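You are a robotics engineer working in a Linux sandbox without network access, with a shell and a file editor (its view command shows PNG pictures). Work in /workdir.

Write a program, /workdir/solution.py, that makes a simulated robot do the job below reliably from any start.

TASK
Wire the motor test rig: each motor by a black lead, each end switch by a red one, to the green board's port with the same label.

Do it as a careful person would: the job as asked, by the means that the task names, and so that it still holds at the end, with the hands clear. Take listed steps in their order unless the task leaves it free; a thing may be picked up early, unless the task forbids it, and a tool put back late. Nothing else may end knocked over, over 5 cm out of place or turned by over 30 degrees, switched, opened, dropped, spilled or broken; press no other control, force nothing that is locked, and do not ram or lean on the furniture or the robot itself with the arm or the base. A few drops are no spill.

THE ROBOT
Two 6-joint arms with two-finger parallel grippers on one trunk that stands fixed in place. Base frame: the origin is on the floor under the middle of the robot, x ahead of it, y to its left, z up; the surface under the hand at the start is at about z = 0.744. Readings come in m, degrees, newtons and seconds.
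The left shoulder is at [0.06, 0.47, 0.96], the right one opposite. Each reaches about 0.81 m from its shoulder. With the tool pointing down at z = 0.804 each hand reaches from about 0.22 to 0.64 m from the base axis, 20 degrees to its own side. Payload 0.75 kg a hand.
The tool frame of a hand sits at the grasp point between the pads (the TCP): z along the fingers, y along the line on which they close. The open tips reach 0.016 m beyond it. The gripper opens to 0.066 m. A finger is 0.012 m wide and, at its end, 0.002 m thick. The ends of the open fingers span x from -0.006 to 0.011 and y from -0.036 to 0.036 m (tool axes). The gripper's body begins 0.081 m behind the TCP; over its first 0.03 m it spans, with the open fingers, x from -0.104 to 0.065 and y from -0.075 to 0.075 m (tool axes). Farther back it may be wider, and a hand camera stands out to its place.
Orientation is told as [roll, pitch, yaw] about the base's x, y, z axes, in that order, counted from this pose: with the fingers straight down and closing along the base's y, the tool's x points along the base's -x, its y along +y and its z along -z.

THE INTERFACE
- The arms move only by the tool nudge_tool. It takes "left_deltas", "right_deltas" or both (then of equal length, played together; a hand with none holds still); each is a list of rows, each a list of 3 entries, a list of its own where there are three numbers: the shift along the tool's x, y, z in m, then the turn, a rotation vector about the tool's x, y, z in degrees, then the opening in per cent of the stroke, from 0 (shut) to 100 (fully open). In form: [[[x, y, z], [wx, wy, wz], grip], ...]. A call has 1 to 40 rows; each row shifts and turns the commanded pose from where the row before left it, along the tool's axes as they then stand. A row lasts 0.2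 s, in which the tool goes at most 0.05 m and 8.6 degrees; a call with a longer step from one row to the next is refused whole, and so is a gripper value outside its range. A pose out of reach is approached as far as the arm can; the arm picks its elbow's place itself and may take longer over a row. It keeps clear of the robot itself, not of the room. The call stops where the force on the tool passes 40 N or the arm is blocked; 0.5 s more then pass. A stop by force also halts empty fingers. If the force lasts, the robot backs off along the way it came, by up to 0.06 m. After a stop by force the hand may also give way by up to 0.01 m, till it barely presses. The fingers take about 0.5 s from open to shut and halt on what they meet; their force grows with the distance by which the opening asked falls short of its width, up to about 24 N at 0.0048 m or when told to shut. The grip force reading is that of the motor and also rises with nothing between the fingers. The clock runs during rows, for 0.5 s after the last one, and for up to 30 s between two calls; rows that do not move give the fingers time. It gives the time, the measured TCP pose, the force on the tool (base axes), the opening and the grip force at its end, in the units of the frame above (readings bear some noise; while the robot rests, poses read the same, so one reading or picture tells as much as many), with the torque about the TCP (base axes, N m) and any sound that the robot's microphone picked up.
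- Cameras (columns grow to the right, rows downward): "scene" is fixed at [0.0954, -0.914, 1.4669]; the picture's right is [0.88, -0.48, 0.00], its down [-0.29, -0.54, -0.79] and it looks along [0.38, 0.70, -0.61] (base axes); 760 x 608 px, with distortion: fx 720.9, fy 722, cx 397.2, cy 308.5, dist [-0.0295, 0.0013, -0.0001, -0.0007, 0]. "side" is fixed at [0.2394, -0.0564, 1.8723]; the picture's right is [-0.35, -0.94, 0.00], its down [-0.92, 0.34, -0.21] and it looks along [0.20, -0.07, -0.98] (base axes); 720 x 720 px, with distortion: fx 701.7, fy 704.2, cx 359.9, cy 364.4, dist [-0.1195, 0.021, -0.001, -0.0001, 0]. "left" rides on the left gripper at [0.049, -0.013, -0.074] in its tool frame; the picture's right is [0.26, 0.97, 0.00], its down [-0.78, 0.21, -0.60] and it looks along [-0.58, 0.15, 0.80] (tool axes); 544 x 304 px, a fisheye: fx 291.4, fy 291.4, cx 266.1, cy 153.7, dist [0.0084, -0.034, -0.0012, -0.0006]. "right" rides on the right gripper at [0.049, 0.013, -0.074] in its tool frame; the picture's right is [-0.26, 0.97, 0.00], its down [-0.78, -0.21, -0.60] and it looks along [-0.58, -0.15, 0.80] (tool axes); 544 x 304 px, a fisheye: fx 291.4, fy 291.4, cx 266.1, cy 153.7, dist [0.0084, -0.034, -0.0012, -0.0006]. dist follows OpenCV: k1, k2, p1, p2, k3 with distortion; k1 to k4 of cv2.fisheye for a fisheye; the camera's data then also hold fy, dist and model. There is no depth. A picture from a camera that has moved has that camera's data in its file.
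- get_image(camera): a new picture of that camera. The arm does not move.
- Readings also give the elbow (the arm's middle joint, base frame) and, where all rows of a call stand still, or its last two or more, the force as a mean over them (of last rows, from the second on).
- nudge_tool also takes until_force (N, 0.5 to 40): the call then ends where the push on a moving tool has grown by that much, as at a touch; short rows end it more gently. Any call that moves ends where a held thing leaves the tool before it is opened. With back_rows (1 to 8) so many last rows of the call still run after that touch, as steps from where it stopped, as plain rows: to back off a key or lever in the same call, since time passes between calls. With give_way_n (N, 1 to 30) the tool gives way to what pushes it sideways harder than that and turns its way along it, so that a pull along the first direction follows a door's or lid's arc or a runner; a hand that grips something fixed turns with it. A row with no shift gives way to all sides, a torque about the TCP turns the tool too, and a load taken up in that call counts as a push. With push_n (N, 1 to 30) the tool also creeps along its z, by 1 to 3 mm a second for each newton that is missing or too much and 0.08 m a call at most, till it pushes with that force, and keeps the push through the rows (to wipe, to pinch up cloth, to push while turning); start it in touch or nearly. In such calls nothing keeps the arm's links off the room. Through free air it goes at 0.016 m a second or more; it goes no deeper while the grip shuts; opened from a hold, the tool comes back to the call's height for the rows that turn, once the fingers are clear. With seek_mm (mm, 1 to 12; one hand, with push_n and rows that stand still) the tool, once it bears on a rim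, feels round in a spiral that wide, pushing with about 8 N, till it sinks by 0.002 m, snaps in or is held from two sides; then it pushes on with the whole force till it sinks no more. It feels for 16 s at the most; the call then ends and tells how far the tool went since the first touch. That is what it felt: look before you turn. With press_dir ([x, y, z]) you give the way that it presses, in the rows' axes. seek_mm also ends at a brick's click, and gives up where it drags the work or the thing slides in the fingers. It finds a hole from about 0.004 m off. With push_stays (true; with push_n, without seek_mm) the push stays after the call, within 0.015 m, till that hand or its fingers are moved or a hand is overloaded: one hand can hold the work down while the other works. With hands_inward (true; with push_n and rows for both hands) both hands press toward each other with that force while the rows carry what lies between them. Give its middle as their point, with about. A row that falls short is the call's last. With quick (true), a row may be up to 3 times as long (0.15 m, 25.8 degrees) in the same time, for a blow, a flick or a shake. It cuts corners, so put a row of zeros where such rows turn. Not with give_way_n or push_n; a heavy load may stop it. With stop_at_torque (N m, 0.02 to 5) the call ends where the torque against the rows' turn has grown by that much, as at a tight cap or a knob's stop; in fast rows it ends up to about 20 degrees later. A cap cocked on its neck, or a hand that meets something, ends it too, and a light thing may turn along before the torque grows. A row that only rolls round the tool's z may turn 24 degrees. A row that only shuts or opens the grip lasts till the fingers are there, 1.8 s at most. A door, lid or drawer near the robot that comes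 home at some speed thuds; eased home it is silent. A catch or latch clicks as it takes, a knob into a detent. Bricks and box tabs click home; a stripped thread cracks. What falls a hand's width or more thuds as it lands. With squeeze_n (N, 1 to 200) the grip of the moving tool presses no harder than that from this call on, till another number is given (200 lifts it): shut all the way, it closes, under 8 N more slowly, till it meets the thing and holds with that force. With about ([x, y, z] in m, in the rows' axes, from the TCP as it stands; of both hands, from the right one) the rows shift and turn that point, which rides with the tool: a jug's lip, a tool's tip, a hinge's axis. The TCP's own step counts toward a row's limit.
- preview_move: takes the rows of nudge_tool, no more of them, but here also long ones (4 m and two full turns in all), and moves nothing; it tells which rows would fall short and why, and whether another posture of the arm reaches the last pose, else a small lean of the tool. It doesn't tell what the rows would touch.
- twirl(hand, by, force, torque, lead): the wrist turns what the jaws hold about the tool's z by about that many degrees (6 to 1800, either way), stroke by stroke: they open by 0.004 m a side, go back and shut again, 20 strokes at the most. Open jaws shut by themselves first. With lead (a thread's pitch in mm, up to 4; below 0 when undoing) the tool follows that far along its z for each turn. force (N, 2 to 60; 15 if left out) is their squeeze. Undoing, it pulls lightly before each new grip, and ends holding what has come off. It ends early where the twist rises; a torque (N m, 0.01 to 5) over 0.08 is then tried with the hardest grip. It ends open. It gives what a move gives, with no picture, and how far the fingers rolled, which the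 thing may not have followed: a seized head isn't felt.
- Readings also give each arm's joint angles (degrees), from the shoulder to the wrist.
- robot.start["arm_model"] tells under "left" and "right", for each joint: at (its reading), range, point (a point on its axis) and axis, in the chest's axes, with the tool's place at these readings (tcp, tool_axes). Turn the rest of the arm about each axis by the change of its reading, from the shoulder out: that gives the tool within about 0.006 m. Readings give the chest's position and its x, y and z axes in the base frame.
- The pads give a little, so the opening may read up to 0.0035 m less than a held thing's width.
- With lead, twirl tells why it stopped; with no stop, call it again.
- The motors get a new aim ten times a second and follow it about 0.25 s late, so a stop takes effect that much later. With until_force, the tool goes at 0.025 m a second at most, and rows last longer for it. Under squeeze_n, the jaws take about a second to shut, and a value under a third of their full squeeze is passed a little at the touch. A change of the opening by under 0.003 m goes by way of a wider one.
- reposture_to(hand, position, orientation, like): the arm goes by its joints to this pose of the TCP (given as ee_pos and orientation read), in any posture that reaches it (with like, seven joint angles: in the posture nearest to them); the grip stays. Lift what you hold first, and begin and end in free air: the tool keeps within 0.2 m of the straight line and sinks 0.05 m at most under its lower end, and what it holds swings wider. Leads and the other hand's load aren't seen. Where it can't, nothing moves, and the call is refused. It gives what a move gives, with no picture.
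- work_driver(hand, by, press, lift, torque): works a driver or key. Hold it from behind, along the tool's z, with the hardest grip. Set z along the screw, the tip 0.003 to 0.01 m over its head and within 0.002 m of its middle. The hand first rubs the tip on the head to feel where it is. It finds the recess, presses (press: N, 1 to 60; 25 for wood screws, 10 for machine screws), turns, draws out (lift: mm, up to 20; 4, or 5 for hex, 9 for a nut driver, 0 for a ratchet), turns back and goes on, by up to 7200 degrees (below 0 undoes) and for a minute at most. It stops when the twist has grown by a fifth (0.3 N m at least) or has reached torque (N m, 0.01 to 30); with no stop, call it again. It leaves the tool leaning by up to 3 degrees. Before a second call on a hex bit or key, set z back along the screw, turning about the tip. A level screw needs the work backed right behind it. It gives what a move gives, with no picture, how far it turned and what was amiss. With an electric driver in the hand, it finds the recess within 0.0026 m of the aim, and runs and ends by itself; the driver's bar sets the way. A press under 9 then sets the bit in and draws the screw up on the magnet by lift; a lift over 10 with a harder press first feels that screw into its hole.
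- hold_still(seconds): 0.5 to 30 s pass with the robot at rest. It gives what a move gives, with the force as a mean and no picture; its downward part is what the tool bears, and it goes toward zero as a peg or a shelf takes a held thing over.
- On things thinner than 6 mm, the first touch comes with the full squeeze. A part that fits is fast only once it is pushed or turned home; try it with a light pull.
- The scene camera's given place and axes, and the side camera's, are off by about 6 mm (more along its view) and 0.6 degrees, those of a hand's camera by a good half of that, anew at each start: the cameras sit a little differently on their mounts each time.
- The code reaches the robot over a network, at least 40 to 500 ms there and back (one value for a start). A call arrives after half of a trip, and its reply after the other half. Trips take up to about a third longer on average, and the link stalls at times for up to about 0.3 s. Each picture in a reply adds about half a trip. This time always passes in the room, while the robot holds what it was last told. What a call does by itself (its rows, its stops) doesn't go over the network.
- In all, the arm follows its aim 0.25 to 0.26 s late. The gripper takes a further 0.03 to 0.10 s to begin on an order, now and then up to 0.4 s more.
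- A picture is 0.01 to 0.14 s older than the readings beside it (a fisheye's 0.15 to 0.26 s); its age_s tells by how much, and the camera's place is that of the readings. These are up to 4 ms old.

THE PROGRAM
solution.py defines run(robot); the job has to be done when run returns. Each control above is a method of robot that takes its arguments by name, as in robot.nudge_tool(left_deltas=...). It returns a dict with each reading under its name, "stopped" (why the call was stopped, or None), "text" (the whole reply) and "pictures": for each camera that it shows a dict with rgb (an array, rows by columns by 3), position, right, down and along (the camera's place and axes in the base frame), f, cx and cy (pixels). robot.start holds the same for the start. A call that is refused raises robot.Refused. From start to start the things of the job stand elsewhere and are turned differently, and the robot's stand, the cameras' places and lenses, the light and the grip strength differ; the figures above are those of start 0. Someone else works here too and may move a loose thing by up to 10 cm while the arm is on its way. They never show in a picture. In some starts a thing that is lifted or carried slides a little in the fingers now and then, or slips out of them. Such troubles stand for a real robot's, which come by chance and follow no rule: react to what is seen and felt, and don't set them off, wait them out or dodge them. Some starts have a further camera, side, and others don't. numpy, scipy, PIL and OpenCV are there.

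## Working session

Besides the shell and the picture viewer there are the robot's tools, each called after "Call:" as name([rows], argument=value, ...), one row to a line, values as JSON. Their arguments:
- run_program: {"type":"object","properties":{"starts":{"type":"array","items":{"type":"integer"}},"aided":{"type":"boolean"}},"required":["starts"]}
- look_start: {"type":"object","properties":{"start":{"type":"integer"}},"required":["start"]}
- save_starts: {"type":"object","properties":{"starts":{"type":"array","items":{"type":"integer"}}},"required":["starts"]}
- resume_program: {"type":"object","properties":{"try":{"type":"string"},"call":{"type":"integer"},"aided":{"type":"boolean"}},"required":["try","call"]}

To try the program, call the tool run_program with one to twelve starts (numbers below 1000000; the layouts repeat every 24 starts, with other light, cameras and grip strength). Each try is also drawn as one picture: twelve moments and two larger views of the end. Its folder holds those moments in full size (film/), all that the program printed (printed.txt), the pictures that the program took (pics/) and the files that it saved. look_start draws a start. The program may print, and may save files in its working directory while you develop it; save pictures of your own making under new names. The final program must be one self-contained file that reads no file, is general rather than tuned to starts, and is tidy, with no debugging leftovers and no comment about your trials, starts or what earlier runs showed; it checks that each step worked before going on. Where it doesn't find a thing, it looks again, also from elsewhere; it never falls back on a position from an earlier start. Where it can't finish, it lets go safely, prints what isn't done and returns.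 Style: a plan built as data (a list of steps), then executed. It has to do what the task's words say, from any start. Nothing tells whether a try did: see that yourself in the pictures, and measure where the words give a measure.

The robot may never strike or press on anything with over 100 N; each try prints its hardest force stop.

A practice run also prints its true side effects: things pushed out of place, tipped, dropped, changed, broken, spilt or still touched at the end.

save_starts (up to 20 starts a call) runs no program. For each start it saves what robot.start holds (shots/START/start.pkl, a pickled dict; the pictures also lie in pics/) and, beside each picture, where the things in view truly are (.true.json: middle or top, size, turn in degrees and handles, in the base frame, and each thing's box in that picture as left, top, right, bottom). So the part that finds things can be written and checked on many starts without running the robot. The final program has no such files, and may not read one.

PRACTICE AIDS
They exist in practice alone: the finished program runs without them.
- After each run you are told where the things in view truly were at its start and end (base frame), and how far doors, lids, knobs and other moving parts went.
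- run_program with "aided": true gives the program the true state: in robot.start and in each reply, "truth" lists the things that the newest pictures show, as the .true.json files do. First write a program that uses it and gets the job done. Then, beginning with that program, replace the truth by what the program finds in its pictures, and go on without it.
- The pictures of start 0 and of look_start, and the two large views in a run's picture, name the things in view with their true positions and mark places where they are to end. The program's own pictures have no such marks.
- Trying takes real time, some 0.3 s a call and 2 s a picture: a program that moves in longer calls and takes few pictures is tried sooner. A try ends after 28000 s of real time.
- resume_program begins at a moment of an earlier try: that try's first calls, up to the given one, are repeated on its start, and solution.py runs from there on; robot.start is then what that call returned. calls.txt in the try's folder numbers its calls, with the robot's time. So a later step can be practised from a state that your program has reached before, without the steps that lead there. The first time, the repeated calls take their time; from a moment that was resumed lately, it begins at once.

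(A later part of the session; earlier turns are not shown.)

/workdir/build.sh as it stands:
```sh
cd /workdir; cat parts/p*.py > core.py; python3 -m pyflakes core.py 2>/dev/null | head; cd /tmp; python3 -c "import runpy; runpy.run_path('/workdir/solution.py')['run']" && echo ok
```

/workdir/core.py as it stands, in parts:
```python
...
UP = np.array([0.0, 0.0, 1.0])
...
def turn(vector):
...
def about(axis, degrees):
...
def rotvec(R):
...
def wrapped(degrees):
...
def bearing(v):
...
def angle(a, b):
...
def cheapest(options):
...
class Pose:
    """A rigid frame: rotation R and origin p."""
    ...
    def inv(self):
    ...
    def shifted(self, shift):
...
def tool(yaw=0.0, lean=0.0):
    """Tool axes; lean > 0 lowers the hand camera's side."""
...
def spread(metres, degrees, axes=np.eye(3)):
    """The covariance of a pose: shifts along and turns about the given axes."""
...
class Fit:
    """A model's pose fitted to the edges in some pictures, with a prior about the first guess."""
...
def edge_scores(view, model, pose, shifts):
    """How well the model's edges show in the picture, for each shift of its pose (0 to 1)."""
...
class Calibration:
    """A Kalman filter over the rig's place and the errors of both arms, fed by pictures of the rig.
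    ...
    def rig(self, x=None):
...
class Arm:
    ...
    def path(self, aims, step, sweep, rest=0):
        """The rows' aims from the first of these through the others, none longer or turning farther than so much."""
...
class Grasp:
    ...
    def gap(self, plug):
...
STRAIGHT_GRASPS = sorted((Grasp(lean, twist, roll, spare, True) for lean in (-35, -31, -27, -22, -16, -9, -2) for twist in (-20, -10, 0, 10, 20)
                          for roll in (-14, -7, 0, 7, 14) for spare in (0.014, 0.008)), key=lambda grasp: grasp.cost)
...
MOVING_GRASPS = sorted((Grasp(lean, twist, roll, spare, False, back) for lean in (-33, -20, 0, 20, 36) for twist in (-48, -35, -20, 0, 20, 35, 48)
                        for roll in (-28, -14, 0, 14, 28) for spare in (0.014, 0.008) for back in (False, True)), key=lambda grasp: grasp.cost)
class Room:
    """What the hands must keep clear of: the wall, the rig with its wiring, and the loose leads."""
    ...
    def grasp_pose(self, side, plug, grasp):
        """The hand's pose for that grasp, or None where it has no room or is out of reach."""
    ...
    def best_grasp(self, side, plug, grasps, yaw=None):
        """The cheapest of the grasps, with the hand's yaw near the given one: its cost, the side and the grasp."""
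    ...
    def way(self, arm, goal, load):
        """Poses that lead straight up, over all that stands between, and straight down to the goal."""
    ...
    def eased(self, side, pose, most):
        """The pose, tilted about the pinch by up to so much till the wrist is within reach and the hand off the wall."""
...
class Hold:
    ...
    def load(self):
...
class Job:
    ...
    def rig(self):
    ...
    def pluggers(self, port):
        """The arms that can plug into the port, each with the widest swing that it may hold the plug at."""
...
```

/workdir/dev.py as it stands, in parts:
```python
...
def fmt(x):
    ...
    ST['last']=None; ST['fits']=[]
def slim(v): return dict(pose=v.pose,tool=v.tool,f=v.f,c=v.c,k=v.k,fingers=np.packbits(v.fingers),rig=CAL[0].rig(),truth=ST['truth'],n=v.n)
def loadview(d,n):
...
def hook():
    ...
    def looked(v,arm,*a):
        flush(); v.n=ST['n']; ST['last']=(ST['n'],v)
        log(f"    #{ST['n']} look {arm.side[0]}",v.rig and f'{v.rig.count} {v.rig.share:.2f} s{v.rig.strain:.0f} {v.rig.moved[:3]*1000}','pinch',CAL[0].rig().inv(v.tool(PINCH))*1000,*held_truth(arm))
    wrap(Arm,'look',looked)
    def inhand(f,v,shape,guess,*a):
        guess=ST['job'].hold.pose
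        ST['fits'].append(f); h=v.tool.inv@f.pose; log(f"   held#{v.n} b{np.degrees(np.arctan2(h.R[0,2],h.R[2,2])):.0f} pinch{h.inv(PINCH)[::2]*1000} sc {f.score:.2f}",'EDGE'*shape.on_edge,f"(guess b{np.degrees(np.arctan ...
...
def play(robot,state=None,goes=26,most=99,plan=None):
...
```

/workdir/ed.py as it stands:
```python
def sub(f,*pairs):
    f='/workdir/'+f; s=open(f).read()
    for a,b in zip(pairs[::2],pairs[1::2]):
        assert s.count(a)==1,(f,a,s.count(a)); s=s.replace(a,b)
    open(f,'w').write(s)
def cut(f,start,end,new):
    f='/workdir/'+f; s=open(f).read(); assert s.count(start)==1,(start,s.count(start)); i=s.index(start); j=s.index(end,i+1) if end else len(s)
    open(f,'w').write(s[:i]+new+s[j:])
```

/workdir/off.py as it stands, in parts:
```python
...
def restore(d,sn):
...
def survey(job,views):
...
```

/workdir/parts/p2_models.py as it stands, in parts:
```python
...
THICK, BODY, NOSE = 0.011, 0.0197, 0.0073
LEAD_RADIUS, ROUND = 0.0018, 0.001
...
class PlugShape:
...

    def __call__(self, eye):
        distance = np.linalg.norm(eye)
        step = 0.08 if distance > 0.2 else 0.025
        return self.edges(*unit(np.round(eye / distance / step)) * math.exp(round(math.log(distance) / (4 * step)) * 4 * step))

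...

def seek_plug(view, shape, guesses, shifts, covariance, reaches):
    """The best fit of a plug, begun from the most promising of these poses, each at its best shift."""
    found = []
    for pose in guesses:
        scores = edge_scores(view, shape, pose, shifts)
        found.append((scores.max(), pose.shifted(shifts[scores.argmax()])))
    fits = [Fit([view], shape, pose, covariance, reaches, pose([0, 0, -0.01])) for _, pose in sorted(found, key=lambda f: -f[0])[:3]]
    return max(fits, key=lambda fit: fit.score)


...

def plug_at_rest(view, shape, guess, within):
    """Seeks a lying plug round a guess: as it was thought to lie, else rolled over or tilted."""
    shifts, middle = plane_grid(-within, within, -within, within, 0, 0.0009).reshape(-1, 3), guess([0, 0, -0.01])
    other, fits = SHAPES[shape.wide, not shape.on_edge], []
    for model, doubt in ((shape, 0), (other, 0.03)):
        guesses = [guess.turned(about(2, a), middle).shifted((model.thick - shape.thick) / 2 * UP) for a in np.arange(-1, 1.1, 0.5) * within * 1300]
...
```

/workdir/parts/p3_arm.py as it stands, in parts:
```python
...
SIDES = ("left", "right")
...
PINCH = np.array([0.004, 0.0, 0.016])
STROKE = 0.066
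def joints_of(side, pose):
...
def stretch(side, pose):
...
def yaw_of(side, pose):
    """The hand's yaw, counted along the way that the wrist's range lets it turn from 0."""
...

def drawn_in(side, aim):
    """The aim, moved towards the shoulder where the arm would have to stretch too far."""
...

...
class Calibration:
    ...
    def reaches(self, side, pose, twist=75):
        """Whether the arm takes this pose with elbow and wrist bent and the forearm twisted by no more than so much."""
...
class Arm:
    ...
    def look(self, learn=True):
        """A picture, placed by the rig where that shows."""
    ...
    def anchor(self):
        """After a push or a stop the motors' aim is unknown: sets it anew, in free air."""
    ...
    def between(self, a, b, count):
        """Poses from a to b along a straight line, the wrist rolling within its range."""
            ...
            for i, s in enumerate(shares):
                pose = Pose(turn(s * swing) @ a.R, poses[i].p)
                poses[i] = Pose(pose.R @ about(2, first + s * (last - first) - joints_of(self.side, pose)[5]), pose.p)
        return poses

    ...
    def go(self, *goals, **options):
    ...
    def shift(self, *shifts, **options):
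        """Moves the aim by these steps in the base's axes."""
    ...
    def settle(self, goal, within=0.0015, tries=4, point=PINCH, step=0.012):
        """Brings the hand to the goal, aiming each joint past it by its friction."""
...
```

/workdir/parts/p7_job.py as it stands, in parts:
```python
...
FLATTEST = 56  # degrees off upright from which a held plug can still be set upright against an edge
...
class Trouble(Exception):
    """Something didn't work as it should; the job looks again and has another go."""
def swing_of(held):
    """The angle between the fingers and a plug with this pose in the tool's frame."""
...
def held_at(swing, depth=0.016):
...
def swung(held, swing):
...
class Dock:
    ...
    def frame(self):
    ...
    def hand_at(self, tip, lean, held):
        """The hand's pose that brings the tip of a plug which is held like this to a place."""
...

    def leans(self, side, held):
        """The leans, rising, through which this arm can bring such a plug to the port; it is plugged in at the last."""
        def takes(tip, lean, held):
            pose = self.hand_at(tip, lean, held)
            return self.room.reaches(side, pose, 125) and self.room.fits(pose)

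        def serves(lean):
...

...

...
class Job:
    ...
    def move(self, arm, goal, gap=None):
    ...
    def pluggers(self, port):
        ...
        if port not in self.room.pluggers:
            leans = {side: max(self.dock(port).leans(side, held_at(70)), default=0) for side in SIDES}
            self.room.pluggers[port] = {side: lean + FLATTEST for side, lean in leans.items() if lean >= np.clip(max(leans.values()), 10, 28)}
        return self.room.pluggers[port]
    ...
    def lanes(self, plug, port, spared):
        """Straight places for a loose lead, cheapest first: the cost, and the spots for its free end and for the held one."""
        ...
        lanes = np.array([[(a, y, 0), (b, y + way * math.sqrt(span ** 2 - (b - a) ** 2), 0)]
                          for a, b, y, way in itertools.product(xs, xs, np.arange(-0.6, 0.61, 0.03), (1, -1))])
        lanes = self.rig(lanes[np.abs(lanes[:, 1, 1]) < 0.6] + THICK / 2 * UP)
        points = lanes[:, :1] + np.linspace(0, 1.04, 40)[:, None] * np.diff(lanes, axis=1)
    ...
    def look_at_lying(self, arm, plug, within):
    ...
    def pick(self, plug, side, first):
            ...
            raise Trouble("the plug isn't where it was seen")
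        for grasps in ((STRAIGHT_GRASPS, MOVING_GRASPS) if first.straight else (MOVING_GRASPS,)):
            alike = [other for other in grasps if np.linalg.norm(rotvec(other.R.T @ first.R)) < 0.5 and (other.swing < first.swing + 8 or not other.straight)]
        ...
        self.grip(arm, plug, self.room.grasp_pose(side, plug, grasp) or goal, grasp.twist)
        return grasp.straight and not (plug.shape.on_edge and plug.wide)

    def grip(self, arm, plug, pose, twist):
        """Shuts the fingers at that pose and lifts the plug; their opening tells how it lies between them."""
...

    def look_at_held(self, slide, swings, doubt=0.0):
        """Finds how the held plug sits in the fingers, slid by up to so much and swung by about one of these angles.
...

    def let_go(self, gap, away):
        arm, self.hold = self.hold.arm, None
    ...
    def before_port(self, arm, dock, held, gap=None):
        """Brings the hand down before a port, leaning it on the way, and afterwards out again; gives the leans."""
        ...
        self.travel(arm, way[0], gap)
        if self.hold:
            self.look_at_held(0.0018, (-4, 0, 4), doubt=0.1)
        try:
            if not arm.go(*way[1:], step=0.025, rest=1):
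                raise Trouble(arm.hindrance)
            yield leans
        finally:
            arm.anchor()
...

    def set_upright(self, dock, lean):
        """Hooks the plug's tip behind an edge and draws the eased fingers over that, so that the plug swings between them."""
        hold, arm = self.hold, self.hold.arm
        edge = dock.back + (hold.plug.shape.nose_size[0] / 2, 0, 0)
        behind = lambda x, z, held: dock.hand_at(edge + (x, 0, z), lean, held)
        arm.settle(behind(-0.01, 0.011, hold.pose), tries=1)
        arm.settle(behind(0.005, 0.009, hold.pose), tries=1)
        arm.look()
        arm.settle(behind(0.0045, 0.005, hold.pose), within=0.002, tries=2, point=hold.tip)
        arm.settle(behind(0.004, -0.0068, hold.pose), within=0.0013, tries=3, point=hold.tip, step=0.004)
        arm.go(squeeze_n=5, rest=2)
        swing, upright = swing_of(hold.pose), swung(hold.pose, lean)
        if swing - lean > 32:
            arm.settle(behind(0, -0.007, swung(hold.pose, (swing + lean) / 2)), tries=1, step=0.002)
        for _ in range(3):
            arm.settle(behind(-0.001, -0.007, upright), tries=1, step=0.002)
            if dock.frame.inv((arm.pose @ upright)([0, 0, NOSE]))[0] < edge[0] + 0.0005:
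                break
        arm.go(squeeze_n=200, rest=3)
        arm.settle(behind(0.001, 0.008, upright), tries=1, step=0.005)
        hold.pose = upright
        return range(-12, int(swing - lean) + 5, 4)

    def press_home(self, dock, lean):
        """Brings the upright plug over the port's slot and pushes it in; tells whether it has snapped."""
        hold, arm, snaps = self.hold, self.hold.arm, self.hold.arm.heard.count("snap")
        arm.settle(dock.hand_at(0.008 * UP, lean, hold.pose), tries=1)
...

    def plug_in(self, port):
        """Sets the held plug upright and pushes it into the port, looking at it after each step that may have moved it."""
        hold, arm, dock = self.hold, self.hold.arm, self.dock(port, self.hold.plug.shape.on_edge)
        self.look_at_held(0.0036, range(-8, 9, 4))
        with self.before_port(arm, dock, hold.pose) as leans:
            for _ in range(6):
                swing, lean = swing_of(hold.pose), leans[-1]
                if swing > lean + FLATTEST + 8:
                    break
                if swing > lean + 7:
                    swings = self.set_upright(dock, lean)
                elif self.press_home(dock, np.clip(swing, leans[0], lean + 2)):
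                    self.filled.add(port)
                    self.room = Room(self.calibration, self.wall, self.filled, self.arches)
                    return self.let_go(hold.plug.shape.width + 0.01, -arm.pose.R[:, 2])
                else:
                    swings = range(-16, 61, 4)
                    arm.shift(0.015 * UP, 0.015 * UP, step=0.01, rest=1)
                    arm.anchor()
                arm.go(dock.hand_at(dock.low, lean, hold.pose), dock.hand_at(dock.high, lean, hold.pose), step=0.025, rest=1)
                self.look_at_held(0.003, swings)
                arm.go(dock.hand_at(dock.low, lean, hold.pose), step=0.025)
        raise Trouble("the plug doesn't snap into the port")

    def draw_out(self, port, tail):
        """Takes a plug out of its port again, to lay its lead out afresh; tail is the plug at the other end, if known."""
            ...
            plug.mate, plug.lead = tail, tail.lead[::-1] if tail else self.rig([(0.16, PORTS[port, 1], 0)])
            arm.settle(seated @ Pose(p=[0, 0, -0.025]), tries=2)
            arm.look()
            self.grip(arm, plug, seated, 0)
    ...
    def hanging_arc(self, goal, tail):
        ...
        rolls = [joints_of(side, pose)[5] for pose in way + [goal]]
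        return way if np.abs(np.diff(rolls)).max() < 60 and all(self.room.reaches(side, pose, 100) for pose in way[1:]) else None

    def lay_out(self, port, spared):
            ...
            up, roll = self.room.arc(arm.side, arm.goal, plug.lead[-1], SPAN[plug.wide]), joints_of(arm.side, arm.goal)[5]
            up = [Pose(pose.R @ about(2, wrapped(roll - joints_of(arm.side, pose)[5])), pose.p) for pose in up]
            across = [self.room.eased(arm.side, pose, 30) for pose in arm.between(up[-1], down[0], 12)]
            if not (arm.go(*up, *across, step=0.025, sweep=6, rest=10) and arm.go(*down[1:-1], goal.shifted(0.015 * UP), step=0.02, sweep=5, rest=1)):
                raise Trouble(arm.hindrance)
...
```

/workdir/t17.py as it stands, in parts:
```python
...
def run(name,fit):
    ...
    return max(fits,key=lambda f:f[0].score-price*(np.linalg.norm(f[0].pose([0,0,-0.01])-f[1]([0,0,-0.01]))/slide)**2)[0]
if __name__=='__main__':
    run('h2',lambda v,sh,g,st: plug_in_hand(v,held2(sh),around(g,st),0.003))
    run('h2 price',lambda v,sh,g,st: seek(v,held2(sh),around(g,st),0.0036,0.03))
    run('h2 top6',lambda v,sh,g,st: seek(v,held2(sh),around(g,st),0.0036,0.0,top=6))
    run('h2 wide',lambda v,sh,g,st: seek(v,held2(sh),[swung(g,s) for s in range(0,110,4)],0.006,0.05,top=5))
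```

```bash
cd /workdir; cat parts/p5_leads.py
```

```text
def find_wall(views, rig):
    """How far beyond the rig's middle the table ends at the wall."""
    grid = plane_grid(0.12, 0.5, -0.45, 0.45, 0, 0.002)[:, ::5]
    steps = []
    for view in views:
        u = view.project(rig(grid))
        colour = np.where(view.shows(u)[..., None], np.log(view.sample(u) + 10), np.nan)
        hue = colour - colour.mean(-1, keepdims=True)
        steps.append(hue[6:] - hue[:-6])
    steps = np.concatenate(steps, 1)
    seen = np.isfinite(steps[..., 0])
    size = np.array([np.linalg.norm(np.median(s[ok], 0)) if ok.sum() > 20 else 0 for s, ok in zip(steps, seen)])
    size = np.convolve(size, np.ones(5) / 5, "same")
    return float(grid[size.argmax() + 3, 0, 0])


def cover_rig(view, rig, filled):
    """Marks where the picture shows the rig's parts and the plugs that are in their ports."""
    cover = np.zeros(view.blocked.shape, np.uint8)
    for x, y, z, a, b in list(SOLIDS[2:]) + [(*PORTS[i, :2], PORTS[i, 2] + BODY, 0.013, 0.019) for i in filled]:
        corners = [(x + i * a / 2, y + j * b / 2, h) for i in (-1, 1) for j in (-1, 1) for h in (PLANK_Z, z)]
        cv2.fillConvexPoly(cover, cv2.convexHull(np.round(view.project(rig(corners))).astype(np.int32)), 1)
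    return cv2.dilate(cover, np.ones((3, 3))).astype(np.float32)


class Plug:
    """A loose plug, with its lead's line and the plug or the port at the other end where these are known."""
    def __init__(self, pose, shape, score=0.0):
        self.pose, self.shape, self.score, self.wide = pose, shape, score, shape.wide
        self.mate, self.tether, self.lead = None, None, np.zeros((0, 3))

    @property
    def middle(self):
        return self.pose([0, 0, -BODY / 2])

    @property
    def root(self):
        return self.pose([0, 0, -BODY])

    @property
    def ends(self):
        return [self, self.mate] if self.mate else [self]

    @property
    def line(self):
        """Points along the lead and its plugs."""
        tips = [end.pose([0, 0, NOSE]) for end in self.ends]
        return finely(np.vstack([tips[0], self.root, self.lead] + tips[1:]), 0.004)

    def meets(self, lead):
        _, y, z = self.pose.inv(finely(lead)).T
        return np.any((np.abs(y) < self.shape.width / 2 - 0.002) & (z > -BODY) & (z < 0.003))


def finely(line, step=0.001):
    """Points at even steps along a line."""
    run = np.r_[0, np.cumsum(np.linalg.norm(np.diff(line, axis=0), axis=1))]
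    return np.column_stack([np.interp(np.arange(0, run[-1], step), run, axis) for axis in line.T])


def gaps_between(line, other):
    """How far each point of a line is from another line, seen from above."""
    return np.linalg.norm(line[:, None, :2] - other[:, :2], axis=2).min(1)


def crossings(lead, other):
    """Where two leads meet, seen from above."""
    line, points = finely(lead), []
    gaps = gaps_between(line, finely(other))
    for _ in range(3):
        if gaps.min() < 0.002:
            points.append(np.r_[line[gaps.argmin(), :2], TABLE_Z + 0.005])
            gaps[np.linalg.norm((line - points[-1])[:, :2], axis=1) < 0.06] = 1
    return points


def break_in(view, lead, point):
    """How much a lead's look changes near a point: little where it lies on top, much where it is crossed."""
    line = finely(lead, 0.0005) * [1, 1, 0] + point[2] * UP
    at = np.linalg.norm(line - point, axis=1).argmin()
    part = np.arange(max(at - 56, 3), min(at + 57, len(line) - 3))
    s = (part - at) / 56
    smooth = np.polynomial.polynomial.polyval(s, np.polynomial.polynomial.polyfit(s, line[part], 2)).T
    sideways, offsets = cross(unit(np.gradient(smooth, axis=0)), UP), np.arange(-40, 41) * 0.00025
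    u = view.project(smooth[:, None] + offsets[:, None] * sideways[:, None])
    strip, shown = np.log(view.sample(u) + 10), view.shows(u[:, 40])
    if shown.mean() < 0.7:
        return np.nan
    band = np.clip((np.abs(np.arange(-11, 12)) - 7.0) / 1.5, -0.6, 1)
    likeness = cv2.filter2D(strip[..., 1], -1, (band - band.mean())[None])
    bends = np.array(list(itertools.product(range(-12, 13), range(-12, 13, 2), range(-8, 9, 2))))
    courses = np.round(40 + bends @ [s ** 0, s, s * s]).astype(int)
    rows = np.arange(len(s))
    course = courses[(likeness[rows, courses].mean(1) - 0.002 * np.abs(bends).sum(1)).argmax()]
    colour = cv2.blur(cv2.blur(strip, (5, 1))[rows, course], (1, 3))[shown]
    change = (colour - np.median(colour[np.abs(s[shown]) > 0.4], 0))[np.abs(s[shown]) < 0.5]
    return float(np.max(np.abs(change[:, 0] - change[:, 1]) + np.maximum(-change.mean(1), 0), initial=0))


class Survey:
    """The loose plugs and their leads, as some pictures of the table show them."""
    STEP, LENGTH = 0.008, {True: 0.336, False: 0.306}

    def __init__(self, views, rig, wall, filled):
        self.views, self.rig, self.wall, self.plugs, self.close_views = views, rig, wall, [], []
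        for view in views:
            view.cover = cover_rig(view, rig, filled)
            red, green = view.img[..., 0], view.img[..., 1]
            around = cv2.morphologyEx(green, cv2.MORPH_CLOSE, cv2.getStructuringElement(cv2.MORPH_ELLIPSE, (11, 11)))
            dark, ruddy = (around - green) / (around + 20), np.clip(((red - green) / (red + green + 10) - 0.1) / 0.08, 0, 1)
            view.leads = {True: dark * (1 - ruddy), False: dark * ruddy}
        points, white = self.whiteness()
        tried = np.zeros((0, 3))
        for _ in range(2):
            soft = cv2.GaussianBlur(white, (0, 0), 2.0)
            peaks = (soft > 0.13) & (soft == cv2.dilate(soft, np.ones((7, 7))))
            spots = points[peaks][np.argsort(-soft[peaks] * np.where(rig.inv(points[peaks])[:, 0] < 0.02, 0.5, 1))]
            spots = [spot for spot in spots if np.linalg.norm(tried - spot, axis=1).min(initial=1) > 0.003][:24]
            tried = np.vstack([tried] + spots)
            for plug in sorted(filter(None, map(self.plug_at, spots)), key=lambda plug: -plug.score):
                if plug.score > 0.64 and all(np.linalg.norm(plug.middle - other.middle) > 0.0115 for other in self.plugs):
                    self.plugs.append(plug)
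                    _, y, z = np.moveaxis(plug.pose.inv(points), -1, 0)
                    white[(np.abs(y) < plug.shape.width / 2 + 0.003) & (z > -BODY - 0.003) & (z < NOSE + 0.003)] = 0

    def whiteness(self):
        """A map of the table that shows where something solid is lighter than its ground."""
        grid = plane_grid(-0.14, self.wall - 0.005, -0.7, 0.7, 0.008, 0.002)
        grid[..., 2] += np.minimum(floor_height(grid), PLANK_Z)
        points, white = self.rig(grid), np.zeros(grid.shape[:2], np.float32)
        for view in self.views:
            u = view.project(points)
            shown = view.shows(u) & (np.linalg.norm(points - view.pose.p, axis=-1) < 0.6)
            if shown.any():
                light = view.sample(u).min(-1)
                ground = cv2.medianBlur(np.where(shown, light, np.median(light[shown])).astype(np.uint8), 35)
                ratio = np.clip(light / (ground + 1.0) - 1, 0, 0.6) * shown * (view.sample(u, view.cover) < 0.5)
                white = np.maximum(white, cv2.morphologyEx(ratio.astype(np.float32), cv2.MORPH_OPEN, cv2.getStructuringElement(cv2.MORPH_ELLIPSE, (5, 5))))
        return points, white

    def lead_sign(self, points, wide):
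        """From -1 where the pictures show no lead of that colour at the points to 1 where they do."""
        total, count = np.zeros(len(points)), np.zeros(len(points))
        for view in self.views:
            if view.shows(view.project(points[::max(len(points) // 60, 1)])).any():
                u, away = view.project(points), points - view.pose.p
                weight = view.shows(u) * (view.sample(u, view.cover) < 0.5) / np.einsum("ij,ij->i", away, away) ** 2
                total += weight * np.clip(view.sample(u, view.leads[wide]) / 0.2 - 1, -1, 1)
                count += weight
        return total / (count + 1)

    def best_views(self, point):
        star = np.array([(1, 0, 0), (-1, 0, 0), (0, 1, 0), (0, -1, 0), (0, 0, 0)])
        shares = [view.shows(view.project(point + 0.014 * star)).mean() - np.linalg.norm(point - view.pose.p) for view in self.views]
        return [self.views[i] for i in np.argsort(shares)[::-1][:2] if shares[i] > max(shares) - 0.15]

    def plug_at(self, spot):
        """The plug that explains a white spot best, or None."""
        views = self.best_views(spot)
        light = views[0].sample(views[0].project(spot + plane_grid(-0.002, 0.0021, -0.002, 0.0021, 0, 0.001))).min(-1)
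        if np.percentile(light, 10) < 0.65 * light.max():
            return None
        spot = np.r_[spot[:2], TABLE_Z + min(floor_height(self.rig.inv(spot)), BOARD_Z)]
        headings, guesses = np.radians(np.arange(0, 360, 10)), []
        tails = spot + 0.005 * UP - np.arange(0.015, 0.034, 0.002)[:, None] * np.array([lying(h)[:, 2] for h in headings])[:, None]
        shifts = plane_grid(-0.006, 0.0061, -0.006, 0.0061, 0, 0.0015).reshape(-1, 3)
        for wide in (True, False):
            signs = self.lead_sign(tails.reshape(-1, 3), wide).reshape(len(headings), -1).mean(1)
            leads = [i for i in np.argsort(-signs) if signs[i] > -0.6 and signs[i] >= max(signs[i - 1], signs[(i + 1) % 36])]
            for i, off, on_edge in itertools.product(leads[:4], (-0.3, 0, 0.3), {False, wide}):
                shape, R = SHAPES[wide, on_edge], lying(headings[i] + off)
                pose = Pose(R, spot + R @ [shape.thick / 2, 0, 0.008])
                scores = np.mean([edge_scores(view, shape, pose, shifts) for view in views], 0)
                guesses.append((scores.max(), shape, pose.shifted(shifts[scores.argmax()])))
        plugs = []
        for _, shape, pose in sorted(guesses, key=lambda guess: -guess[0])[:4]:
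            fit = Fit(views, shape, pose, spread([0.001, 0.002, 0.002], [10, 3, 3], pose.R), (3, 2, 2), pose([0, 0, -0.008]))
            stubs = [fit.pose([(-0.1 * s, bend * s, -BODY - s) for s in np.arange(0.004, 0.021, 0.002)]) for bend in np.arange(-0.3, 0.31, 0.1)]
            stub = self.lead_sign(np.vstack(stubs), shape.wide).reshape(len(stubs), -1).mean(1).max()
            top = np.median(views[0].sample(views[0].project(fit.pose(shape.top))), 0)
            plugs.append(Plug(fit.pose, shape, fit.score + 0.08 * stub - 0.03 * shape.on_edge - 2 * max(0.78 - top.min() / top.max(), 0)))
        return max(plugs, key=lambda plug: plug.score, default=None)

    def trace(self, plug, port=None):
        """Follows a plug's lead over its length, towards a port if one is given; gives ways and their scores."""
        length = self.LENGTH[plug.wide] - (self.STEP if port is None else 0.045)
        count = int(round(length / self.STEP))
        step, to_rig = length / count, self.rig.inv
        ways, heads, scores = to_rig(plug.root)[None, None], -(to_rig.R @ plug.pose.R[:, 2])[None], np.zeros(1)
        bends = np.array([(a, b) for a in (-0.36, -0.2, -0.08, 0, 0.08, 0.2, 0.36) for b in (-0.25, 0, 0.25)])
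        for left in step * np.arange(count)[::-1]:
            sides = unit(cross(heads, UP) + 1e-6)
            turned = unit(heads[:, None] + bends[:, :1] * sides[:, None] + bends[:, 1:] * cross(sides, heads)[:, None]).reshape(-1, 3)
            parent = np.repeat(np.arange(len(heads)), len(bends))
            last = ways[parent, -1]
            points = last + step * turned
            floor = np.minimum(floor_height(points), np.minimum(last[:, 2] + 0.002, BOARD_Z)) + LEAD_RADIUS
            points[:, 2] = np.maximum(points[:, 2], floor)
            turned = unit(points - last)
            aloft = np.minimum((points[:, 2] - floor) / 0.015, 1) * (0.5 if port is None or left > 0.22 else 0.05)
            gained = scores[parent] - aloft - 5 * np.sum((turned - heads[parent]) ** 2, 1)
            short = np.zeros(len(points))
            if port is not None:
                short = np.maximum(np.linalg.norm(points - PORTS[port] - (BODY + 0.035) * UP, axis=1) - 0.9 * left - 0.015, 0) / 0.003
            order = np.argsort(short - gained)
            _, first = np.unique(np.round(points[order] / [0.0015, 0.0015, 0.003]) @ [1, 1e3, 1e6], return_index=True)
            keep = order[first]
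            probes = self.rig(np.vstack([points[keep], (points[keep] + last[keep]) / 2]))
            gained[keep] += self.lead_sign(probes, plug.wide).reshape(2, -1).mean(0)
            keep = keep[np.argsort((short - gained)[keep])[:200]]
            ways, heads, scores = np.concatenate([ways[parent[keep]], points[keep, None]], 1), turned[keep], gained[keep]
        return self.rig(ways), heads @ self.rig.R.T, scores - short[keep]

    def pair(self, wide, tethers, bystanders):
        """Pairs the plugs of one kind by their leads, with each other and with the ports that hold a lead's one end.

        Each such port comes with the way along the rig that its lead should take. A plug that lies
        where one of another lead lay before is believed to hang on a port only if its lead shows well."""
        plugs = [plug for plug in self.plugs if plug.wide == wide]
        links, alone, ways = np.full((len(plugs),) * 2, -99.0), np.zeros(len(plugs)), {}
        for i, plug in enumerate(plugs):
            lines, heads, scores = self.trace(plug)
            alone[i], plug.lead = max(scores.max() / 2 - 6, 0), lines[scores.argmax()]
            for j, other in enumerate(plugs):
                miss = other.pose.inv(lines[:, -1]) + [0, 0, BODY + self.STEP]
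                closed = scores - np.linalg.norm(miss / [0.004, 0.002, 0.003], axis=1) - 10 * (1 - heads @ other.pose.R[:, 2])
                links[i, j], ways[i, j] = closed.max(), lines[closed.argmax()]
        both = 0.75 * np.maximum(links, links.T) + 0.25 * np.minimum(links, links.T)

        @functools.cache
        def match(rest):
            if not rest:
                return 0.0, []
            i, options = rest[0], []
            for j in rest:
                score, pairs = match(tuple(k for k in rest if k not in (i, j)))
                options.append((score + alone[i], pairs) if i == j else (score + both[i, j], pairs + [(i, j)]))
            return max(options)

        hung = {(port, None): (-7, None) for port in tethers}
        for port, (i, plug) in itertools.product(tethers, enumerate(plugs)):
            if np.linalg.norm(plug.root - self.rig(PORTS[port])) < self.LENGTH[wide] + 0.02:
                lines, _, scores = self.trace(plug, port)
                doubt = 12 * any(np.linalg.norm(plug.middle - spot) < 0.008 for spot in bystanders)
                doubt += 2 * (tethers[port] * (self.rig.inv(plug.middle)[1] - PORTS[port, 1]) < 0)
                hung[port, i] = max(scores.max() / 2, alone[i]) + 0.05 * scores.max() - doubt, lines[scores.argmax()]
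        choices = itertools.product(*([i for other, i in hung if other == port] for port in tethers))
        choices = [choice for choice in choices if all(i is None or choice.count(i) == 1 for i in choice)]
        rest = lambda choice: match(tuple(i for i in range(len(plugs)) if i not in choice))
        choice = max(choices, key=lambda choice: rest(choice)[0] + sum(hung[key][0] for key in zip(tethers, choice)))
        for port, i in zip(tethers, choice):
            if i is not None:
                plugs[i].tether, plugs[i].lead = port, hung[port, i][1]
        for pair in rest(choice)[1]:
            for i, j in (pair, pair[::-1]):
                plugs[i].mate, plugs[i].lead = plugs[j], ways[i, j] if links[i, j] >= links[j, i] else ways[j, i][::-1]

    def hanging_on(self, port):
        return next((plug for plug in self.plugs if plug.tether == port), None)

    def leads(self):
        """One plug of each lead that is loose at both ends."""
        return [plug for i, plug in enumerate(self.plugs) if plug.mate not in self.plugs[:i] and plug.tether is None]

    def covered(self, plug):
        """Whether a lead shows on the plug's top."""
        view, half = self.best_views(plug.middle)[0], plug.shape.width / 2 - 0.002
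        top = plane_grid(-half, half, -BODY + 0.003, -0.002, plug.shape.thick / 2, 0.001)[..., [2, 0, 1]]
        light = view.sample(view.project(plug.pose(top))).min(-1)
        return np.mean(light < 0.62 * np.percentile(light, 80)) > 0.08
```

```bash
cd /workdir; python3 - <<'E'
from ed import *
sub('parts/p2_models.py',
'''    def __call__(self, eye):
        distance = np.linalg.norm(eye)
''','''    def shaded(self, eye):
        """The edges that show of a held plug, which may be lighter or darker than what lies behind it."""
        E = self(eye).copy()
        faint = ~E[:, 9:].any(1) & (E[:, 2] > -ROUND)
        E[E[:, 9] > 0, 9:] = 0
        return E[~faint]

    def __call__(self, eye):
        distance = np.linalg.norm(eye)
''')
cut('parts/p2_models.py','def seek_plug(','def plug_at_rest(','''def seek_plug(view, model, guesses, shifts, covariance, reaches, doubt=lambda guess, shifts: 0):
    """The best fit of a plug, begun from the most promising of these poses, each at its best shift."""
    found, fits, middle = [], [], [0, 0, -BODY / 2]
    for guess in guesses:
        scores = edge_scores(view, model, guess, shifts) - doubt(guess, shifts)
        found.append((-scores.max(), guess, guess.shifted(shifts[scores.argmax()])))
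    for _, guess, pose in sorted(found, key=lambda entry: entry[0])[:3]:
        fit = Fit([view], model, pose, covariance, reaches, pose(middle))
        fits.append((doubt(guess, fit.pose(middle) - guess(middle)) - fit.score, fit))
    return cheapest(fits)[1]


def plug_in_hand(view, shape, guesses, likely):
    """Seeks the held plug round some guesses in the tool's frame, favouring those near the likely one."""
    view.blocked = view.rim
    steps = np.arange(-0.006, 0.0061, 0.0006)
    shifts = np.array([(x, 0, z) for x in steps for z in steps]) @ view.tool.R.T
    nose = view.tool.R @ likely.R[:, 2]
    doubt = lambda guess, shifts: 0.04 * np.sum((shifts / 0.006) ** 2, -1) + 0.001 * min(angle(guess.R[:, 2], nose), 20)
    covariance = spread([0.001, 0.0004, 0.001], [1.5, 4, 1.5], view.tool.R)
    return seek_plug(view, shape.shaded, [view.tool @ guess for guess in guesses], shifts, covariance, (3, 2, 2), doubt)


''')
cut('parts/p7_job.py','    def look_at_held(','    def let_go(','''    def look_at_held(self):
        """Finds how the held plug sits in the fingers."""
        hold, arm, shape = self.hold, self.hold.arm, self.hold.plug.shape
        if abs(arm.opening + 0.001 - shape.width) > 0.0014:
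            raise Trouble("the fingers don't hold the plug by its sides")
        view, likely = arm.look(), Pose(about(1, swing_of(hold.pose)), hold.pose.p * [1, 0, 1])
        fit = plug_in_hand(view, shape, [swung(likely, swing) for swing in range(0, 110, 4)], likely)
        if fit.score < 0.45:
            raise Trouble("the held plug isn't made out")
        hold.pose = view.tool.inv @ fit.pose
        x, _, z = hold.pose.inv(PINCH)
        if not (-0.024 < z < -0.006 and abs(x) < shape.thick / 2 + 0.004):
            raise Trouble("the plug sits badly in the fingers")

''')
sub('parts/p7_job.py',
'''        if self.hold:
            self.look_at_held(0.0018, (-4, 0, 4), doubt=0.1)
        try:
            if not arm.go(*way[1:], step=0.025, rest=1):
                raise Trouble(arm.hindrance)
            yield leans
''','''        try:
            if not arm.go(*way[1:-1], step=0.025, rest=1):
                raise Trouble(arm.hindrance)
            yield leans
''')
cut('parts/p7_job.py','    def set_upright(','    def press_home(','''    def set_upright(self, dock, lean):
        """Hooks the plug's tip behind an edge and draws the eased fingers over that, so that the plug swings between them.

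        The hand goes a little farther than upright needs, as the arm gives; the tip rises, so that the plug's shoulder stays clear."""
        hold, arm = self.hold, self.hold.arm
        edge, swing = dock.back + (hold.plug.shape.nose_size[0] / 2, 0, 0), swing_of(hold.pose)
        behind = lambda x, z, held: dock.hand_at(edge + (x, 0, z), lean, held)
        clear = 0.004 - 0.00003 * (swing - lean)
        arm.settle(behind(-0.01, 0.011, hold.pose), tries=1)
        arm.settle(behind(0.005, 0.009, hold.pose), tries=1)
        arm.look()
        arm.settle(behind(clear, 0.005, hold.pose), within=0.002, tries=2, point=hold.tip)
        arm.settle(behind(clear, -0.006, hold.pose), within=0.0013, tries=3, point=hold.tip, step=0.004)
        arm.go(squeeze_n=5, rest=2)
        if swing - lean > 32:
            arm.settle(behind(-0.004, -0.0063, hold.pose), tries=1, step=0.002)
            arm.settle(behind(-0.002, -0.006, swung(hold.pose, (swing + lean) / 2)), tries=1, step=0.002)
        hold.pose = swung(hold.pose, lean)
        for _ in range(3):
            arm.settle(behind(-0.0025, -0.004, hold.pose), tries=1, step=0.002)
            if dock.frame.inv(arm.pose(hold.tip))[0] < edge[0] - 0.001:
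                break
        arm.go(squeeze_n=200, rest=3)
        arm.settle(behind(0.001, 0.008, hold.pose), tries=1, step=0.005)

''')
cut('parts/p7_job.py','    def plug_in(','    def draw_out(','''    def plug_in(self, port):
        """Sets the held plug upright and pushes it into the port, looking at it after each step that may have moved it."""
        hold, arm, dock = self.hold, self.hold.arm, self.dock(port, self.hold.plug.shape.on_edge)
        self.look_at_held()
        with self.before_port(arm, dock, hold.pose) as leans:
            for allowed in (6, 9, 12, 15, 15, 15):
                self.look_at_held()
                swing, lean = swing_of(hold.pose), leans[-1]
                if swing > lean + FLATTEST + 8:
                    break
                if not arm.go(dock.hand_at(dock.low, lean, hold.pose), step=0.025):
                    raise Trouble(arm.hindrance)
                if swing > lean + allowed:
                    self.set_upright(dock, lean)
                elif self.press_home(dock, np.clip(swing, leans[0], lean + 2)):
                    self.filled.add(port)
                    self.room = Room(self.calibration, self.wall, self.filled, self.arches)
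                    return self.let_go(hold.plug.shape.width + 0.01, -arm.pose.R[:, 2])
                else:
                    arm.shift(0.015 * UP, 0.015 * UP, step=0.01, rest=1)
                    arm.anchor()
                arm.go(dock.hand_at(dock.low, lean, hold.pose), dock.hand_at(dock.high, lean, hold.pose), step=0.025, rest=1)
        raise Trouble("the plug doesn't snap into the port")

''')
sub('parts/p7_job.py',
'''            arm.settle(seated @ Pose(p=[0, 0, -0.025]), tries=2)
''','''            arm.go(dock.hand_at(dock.low, leans[-1], held), step=0.025)
            arm.settle(seated @ Pose(p=[0, 0, -0.025]), tries=2)
''',
'''    def leans(self, side, held):
        """The leans, rising, through which this arm can bring such a plug to the port; it is plugged in at the last."""
        def takes(tip, lean, held):
            pose = self.hand_at(tip, lean, held)
            return self.room.reaches(side, pose, 125) and self.room.fits(pose)
''','''    def leans(self, side, held, spare=0.0):
        """The leans, rising, through which this arm can bring such a plug to the port; it is plugged in at the last."""
        def takes(tip, lean, held):
            pose = self.hand_at(tip, lean, held)
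            return self.room.reaches(side, pose, 125) and stretch(side, pose) < 0.603 - spare and self.room.fits(pose)
''',
'''            leans = {side: max(self.dock(port).leans(side, held_at(70)), default=0) for side in SIDES}
''','''            leans = {side: self.dock(port).leans(side, held_at(70), spare=0.025) for side in SIDES}
            leans = {side: max(leans[side]) * (min(leans[side]) < 20) if leans[side] else 0 for side in SIDES}
''',
'''            up = [Pose(pose.R @ about(2, wrapped(roll - joints_of(arm.side, pose)[5])), pose.p) for pose in up]
            across = [self.room.eased(arm.side, pose, 30) for pose in arm.between(up[-1], down[0], 12)]
''','''            up = [rolled(arm.side, pose, roll) for pose in up]
            across = [rolled(arm.side, self.room.eased(arm.side, pose, 30), np.clip(joints_of(arm.side, pose)[5], -166, 166))
                      for pose in arm.between(up[-1], down[0], 12)]
''',
'''        return way if np.abs(np.diff(rolls)).max() < 60 and all(self.room.reaches(side, pose, 100) for pose in way[1:]) else None
''','''        smooth = np.abs(np.diff(rolls)).max() < 60 and abs(rolls[0]) < 166
        return way if smooth and all(self.room.reaches(side, pose, 100) for pose in way[1:]) else None
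''',
'lanes[np.abs(lanes[:, 1, 1]) < 0.6]','lanes[np.abs(lanes[:, 1, 1]) < 0.58]','np.arange(-0.6, 0.61, 0.03)','np.arange(-0.57, 0.58, 0.03)')
cut('parts/p7_job.py','        for grasps in ((STRAIGHT_GRASPS, MOVING_GRASPS) if first','        return grasp.straight and not','''        alike = lambda grasps: [other for other in grasps if np.linalg.norm(rotvec(other.R.T @ first.R)) < 0.5]
        straight = [other for other in alike(STRAIGHT_GRASPS) if first.straight and other.swing < first.swing + 8]
        choices = (self.room.best_grasp(side, plug, grasps, yaw_of(side, arm.pose))[2] for grasps in (straight, alike(MOVING_GRASPS), MOVING_GRASPS))
        grasp = next(filter(None, choices), None)
        if grasp is None:
            raise Trouble("there is no room to take the plug")
        goal, turned = self.room.grasp_pose(side, plug, grasp), lambda goal: np.degrees(np.linalg.norm(rotvec(arm.pose.R.T @ goal.R)))
        if turned(goal) > 35:
            self.move(arm, goal.shifted(0.05 * UP))
        arm.settle(goal.shifted(0.02 * UP), tries=1)
        self.look_at_lying(arm, plug, 0.003)
        arm.grip, goal = 100 * grasp.gap(plug) / STROKE, self.room.grasp_pose(side, plug, grasp) or goal
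        if turned(goal) > 3 or np.linalg.norm((arm.pose(PINCH) - goal(PINCH))[:2]) > 0.005:
            arm.settle(goal.shifted(0.016 * UP), within=0.003, tries=2)
        self.grip(arm, plug, goal, grasp.twist)
''')
sub('parts/p3_arm.py','''def drawn_in(side, aim):''','''def rolled(side, pose, roll):
    """The pose, turned about the fingers till the wrist's last joint stands at this angle."""
    return Pose(pose.R @ about(2, wrapped(roll - joints_of(side, pose)[5])), pose.p)

def drawn_in(side, aim):''',
'''                pose = Pose(turn(s * swing) @ a.R, poses[i].p)
                poses[i] = Pose(pose.R @ about(2, first + s * (last - first) - joints_of(self.side, pose)[5]), pose.p)
''','''                poses[i] = rolled(self.side, Pose(turn(s * swing) @ a.R, poses[i].p), first + s * (last - first))
''')
s=open('t17.py').read()
s=s[:s.index("if __name__")]+'''
if __name__=='__main__':
    import time; t=time.time()
    run('new',lambda v,sh,g,st: plug_in_hand(v,sh,[swung(g,s) for s in range(0,110,4)],g)); print((time.time()-t)/len(D))
'''
open('t17.py','w').write(s)
E
sh build.sh; python3 t17.py; cat t13.py
```

```text
ok
new before 50 mean [ 1.1  0.8  0.2 -0.5] std [2.1 1.  0.7 1.1] score 0.77 min 0.68 bad []
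new after 72 mean [-0.5  0.   0.2 -0.9] std [1.6 1.2 0.4 0.6] score 0.64 min 0.54 bad []
0.4313240090354544
import sys,glob,time,copy,off,dev,core,numpy as np
from core import *
from dev import fmt
def fake(job):
    rec=[]
    for arm in job.arms.values():
        def send(aims,arm=arm,**k):
            rec.extend((arm.side,a) for a in aims); arm.aim=aims[-1]; q=joints_of(arm.side,arm.aim); arm.read=pose_of(arm.side,q-lags(q).mean(0))
            if 'seek_mm' in k: arm.heard+='snap'
            arm.opening=max(arm.grip/100*STROKE,W[0]); return True
        arm.send=send; arm.look=lambda:None; arm.adrift=False; arm.slack=np.zeros((2,6)); arm.anchor=lambda:None
    job.look_at_held=lambda *a,**k:None; job.look_at_lying=lambda *a:True; job.look_closely=lambda p:None
    return rec
W=[0.012]
def rng(rec):
    q=np.array([joints_of(s,a) for s,a in rec]); return f'rows {len(rec)} q {q[:,2:].min(0).round()} {q[:,2:].max(0).round()}'
if __name__=='__main__':
  for d in sys.argv[1:]:
    d='runs/'+d; sn=int(sorted(glob.glob(d+'/s[0-9]*.jpg'))[0][-7:-4])
    job,views=off.restore(d,sn); job.laid=[]; job.shunned=[]; job.filled=set(); job.hold=None
    S=off.survey(job,views); rec=fake(job); print('==',d,job.rig.p[:2].round(3))
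    for port in (5,4,11,10):
        print(port,job.pluggers(port),{s:(job.dock(port,True).leans(s,held_at(63)) or [0])[-1] for s in SIDES})
    for edge in (False,True):
      for port in (5,4):
        job.filled=set(); S=off.survey(job,views)
        c=[(job.straight_way(p,port),p) for p in S.plugs if not p.wide]; (cost,side,g),p=min(c,key=lambda x:x[0][0])
        if not g: continue
        W[0]=0.010 if edge else 0.012; rec.clear(); t=time.time()
        try: job.carry(S,p,port,side,g)
        except Trouble as e: print('  trouble',e)
        print('  ',port,edge,side,fmt(g),job.filled,rng(rec),job.laid and job.rig.inv(job.laid[-1][[0,-1]])[:,:2].ravel()*1000,f'{time.time()-t:.1f}s')
```

```bash
cd /workdir; sed -i 's/def inhand(f,v,shape,guess,\*a):/def inhand(f,v,shape,*a):/' dev.py; sed -i "s/truth=ST\['truth'\],n=v.n)/truth=v.truth,n=v.n)/; s/flush(); v.n=ST\['n'\];/flush(); v.n=ST['n']; v.truth=ST['truth'];/" dev.py; cat > t19.py <<'E'
import sys,pickle,glob; from core import *
np.set_printoptions(precision=0,suppress=True,linewidth=200)
r=pickle.load(open('rigs.pkl','rb')); seen=set()
for k,P in (r.items() if isinstance(r,dict) else enumerate(r)):
    key=tuple((P.p[:2]/0.02).round())
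    if key in seen: continue
    seen.add(key)
    job=Job.__new__(Job); job.calibration=Calibration(*P.p[:2],bearing(P.R[:,0])); job.room=Room(job.calibration,0.32); job.links=[(10,5),(11,4),(6,0),(7,2),(8,1),(9,3)]; job.filled={4,5,10,11}
    job.partner={a:b for l in job.links for a,b in (l,l[::-1])}
    print(k,P.p[:2]*1000,*[f"{p}:"+''.join(f'{s[0]}{v-FLATTEST}' for s,v in job.pluggers(p).items()) for p in range(12)])
E
python3 t19.py; python3 t13.py 027_start22; cat > t20.py <<'E'
import off,dev; from core import *
d='runs/027_start1'; job,views=off.restore(d,535); S=off.survey(job,views); p=min(S.plugs,key=lambda p:np.linalg.norm(job.rig.inv(p.middle)-[.229,.158,0]))
f=plug_at_rest(dev.loadview(d,538),p.shape,p.pose,0.009); p.pose=f.pose; print(dev.fmt(p),dev.fmt(job.room.best_grasp('right',p,MOVING_GRASPS)),dev.fmt(job.room.best_grasp('right',p,STRAIGHT_GRASPS)))
E
python3 t20.py
```

```text
0 [ 326. -183.] 0:r36 1:r36 2:r36 3:r36 4:r38 5:r38 6:l38 7:l38r38 8:r34 9:r22 10:l38r38 11:r38
1 [ 371. -232.] 0:r38 1:r38 2:r38 3:r38 4:r38 5:r38 6:l38 7:l38r38 8:r22 9:r24 10:r38 11:r32
2 [ 329. -130.] 0:l36r36 1:r36 2:r36 3:r36 4:r38 5:r38 6:l38 7:l38 8:r38 9:r24 10:l38r38 11:r38
3 [319.  21.] 0:l32 1:l32r32 2:l34r34 3:l34r34 4:l38 5:l38r38 6:l38 7:l38 8:r38 9:r38 10:l34 11:r36
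5 [323. -76.] 0:l34r34 1:l34r34 2:r34 3:r34 4:l38r38 5:r38 6:l38 7:l38 8:r38 9:r38 10:l36r36 11:r36
== runs/027_start22 [ 0.4 -0.1]
5 {'right': 94} {'left': 0, 'right': 38}
4 {'right': 94} {'left': 38, 'right': 22}
11 {'right': 94} {'left': 0, 'right': 36}
10 {'left': 94, 'right': 94} {'left': 36, 'right': 0}
   5 False right Gs63t0c0.0 {5} rows 181 q [ 86. -72.  28. -61.] [109.   2.  81. 113.] [] 0.6s
   4 False right Gs63t0c0.0 {4} rows 195 q [ 64. -56.  14.  47.] [ 94.  27.  59. 139.] [] 0.4s
   5 True right Gs63t0c0.0 {5} rows 182 q [  63.  -42.   36. -114.] [103.  62.  59.  55.] [] 0.6s
   4 True right Gs63t0c0.0 {4} rows 202 q [ 25. -15.  14. -56.] [ 94.  27. 101. 148.] [] 0.6s
B[225.4 158.8   9.8]h65 (8.47,right,Gm126t-20c6.3) (inf,None,None)
```

View /workdir/runs/027_start1/d538.jpg

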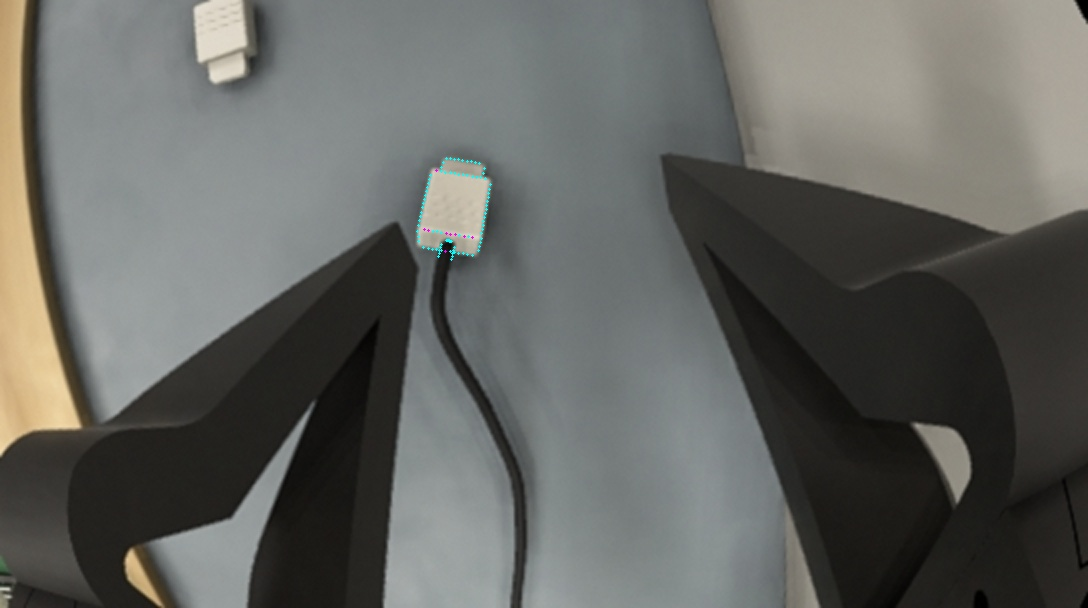

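```bash
cd /workdir; cat > solution.py <<'E'
import sys; sys.path.insert(0,"/workdir")
import dev
def run(robot):
    dev.LIMIT[0]=4000; dev.play(robot,most=7,goes=32)
E
sh build.sh; python3 -c "import dev; dev.hook()"
```

```text
ok
```

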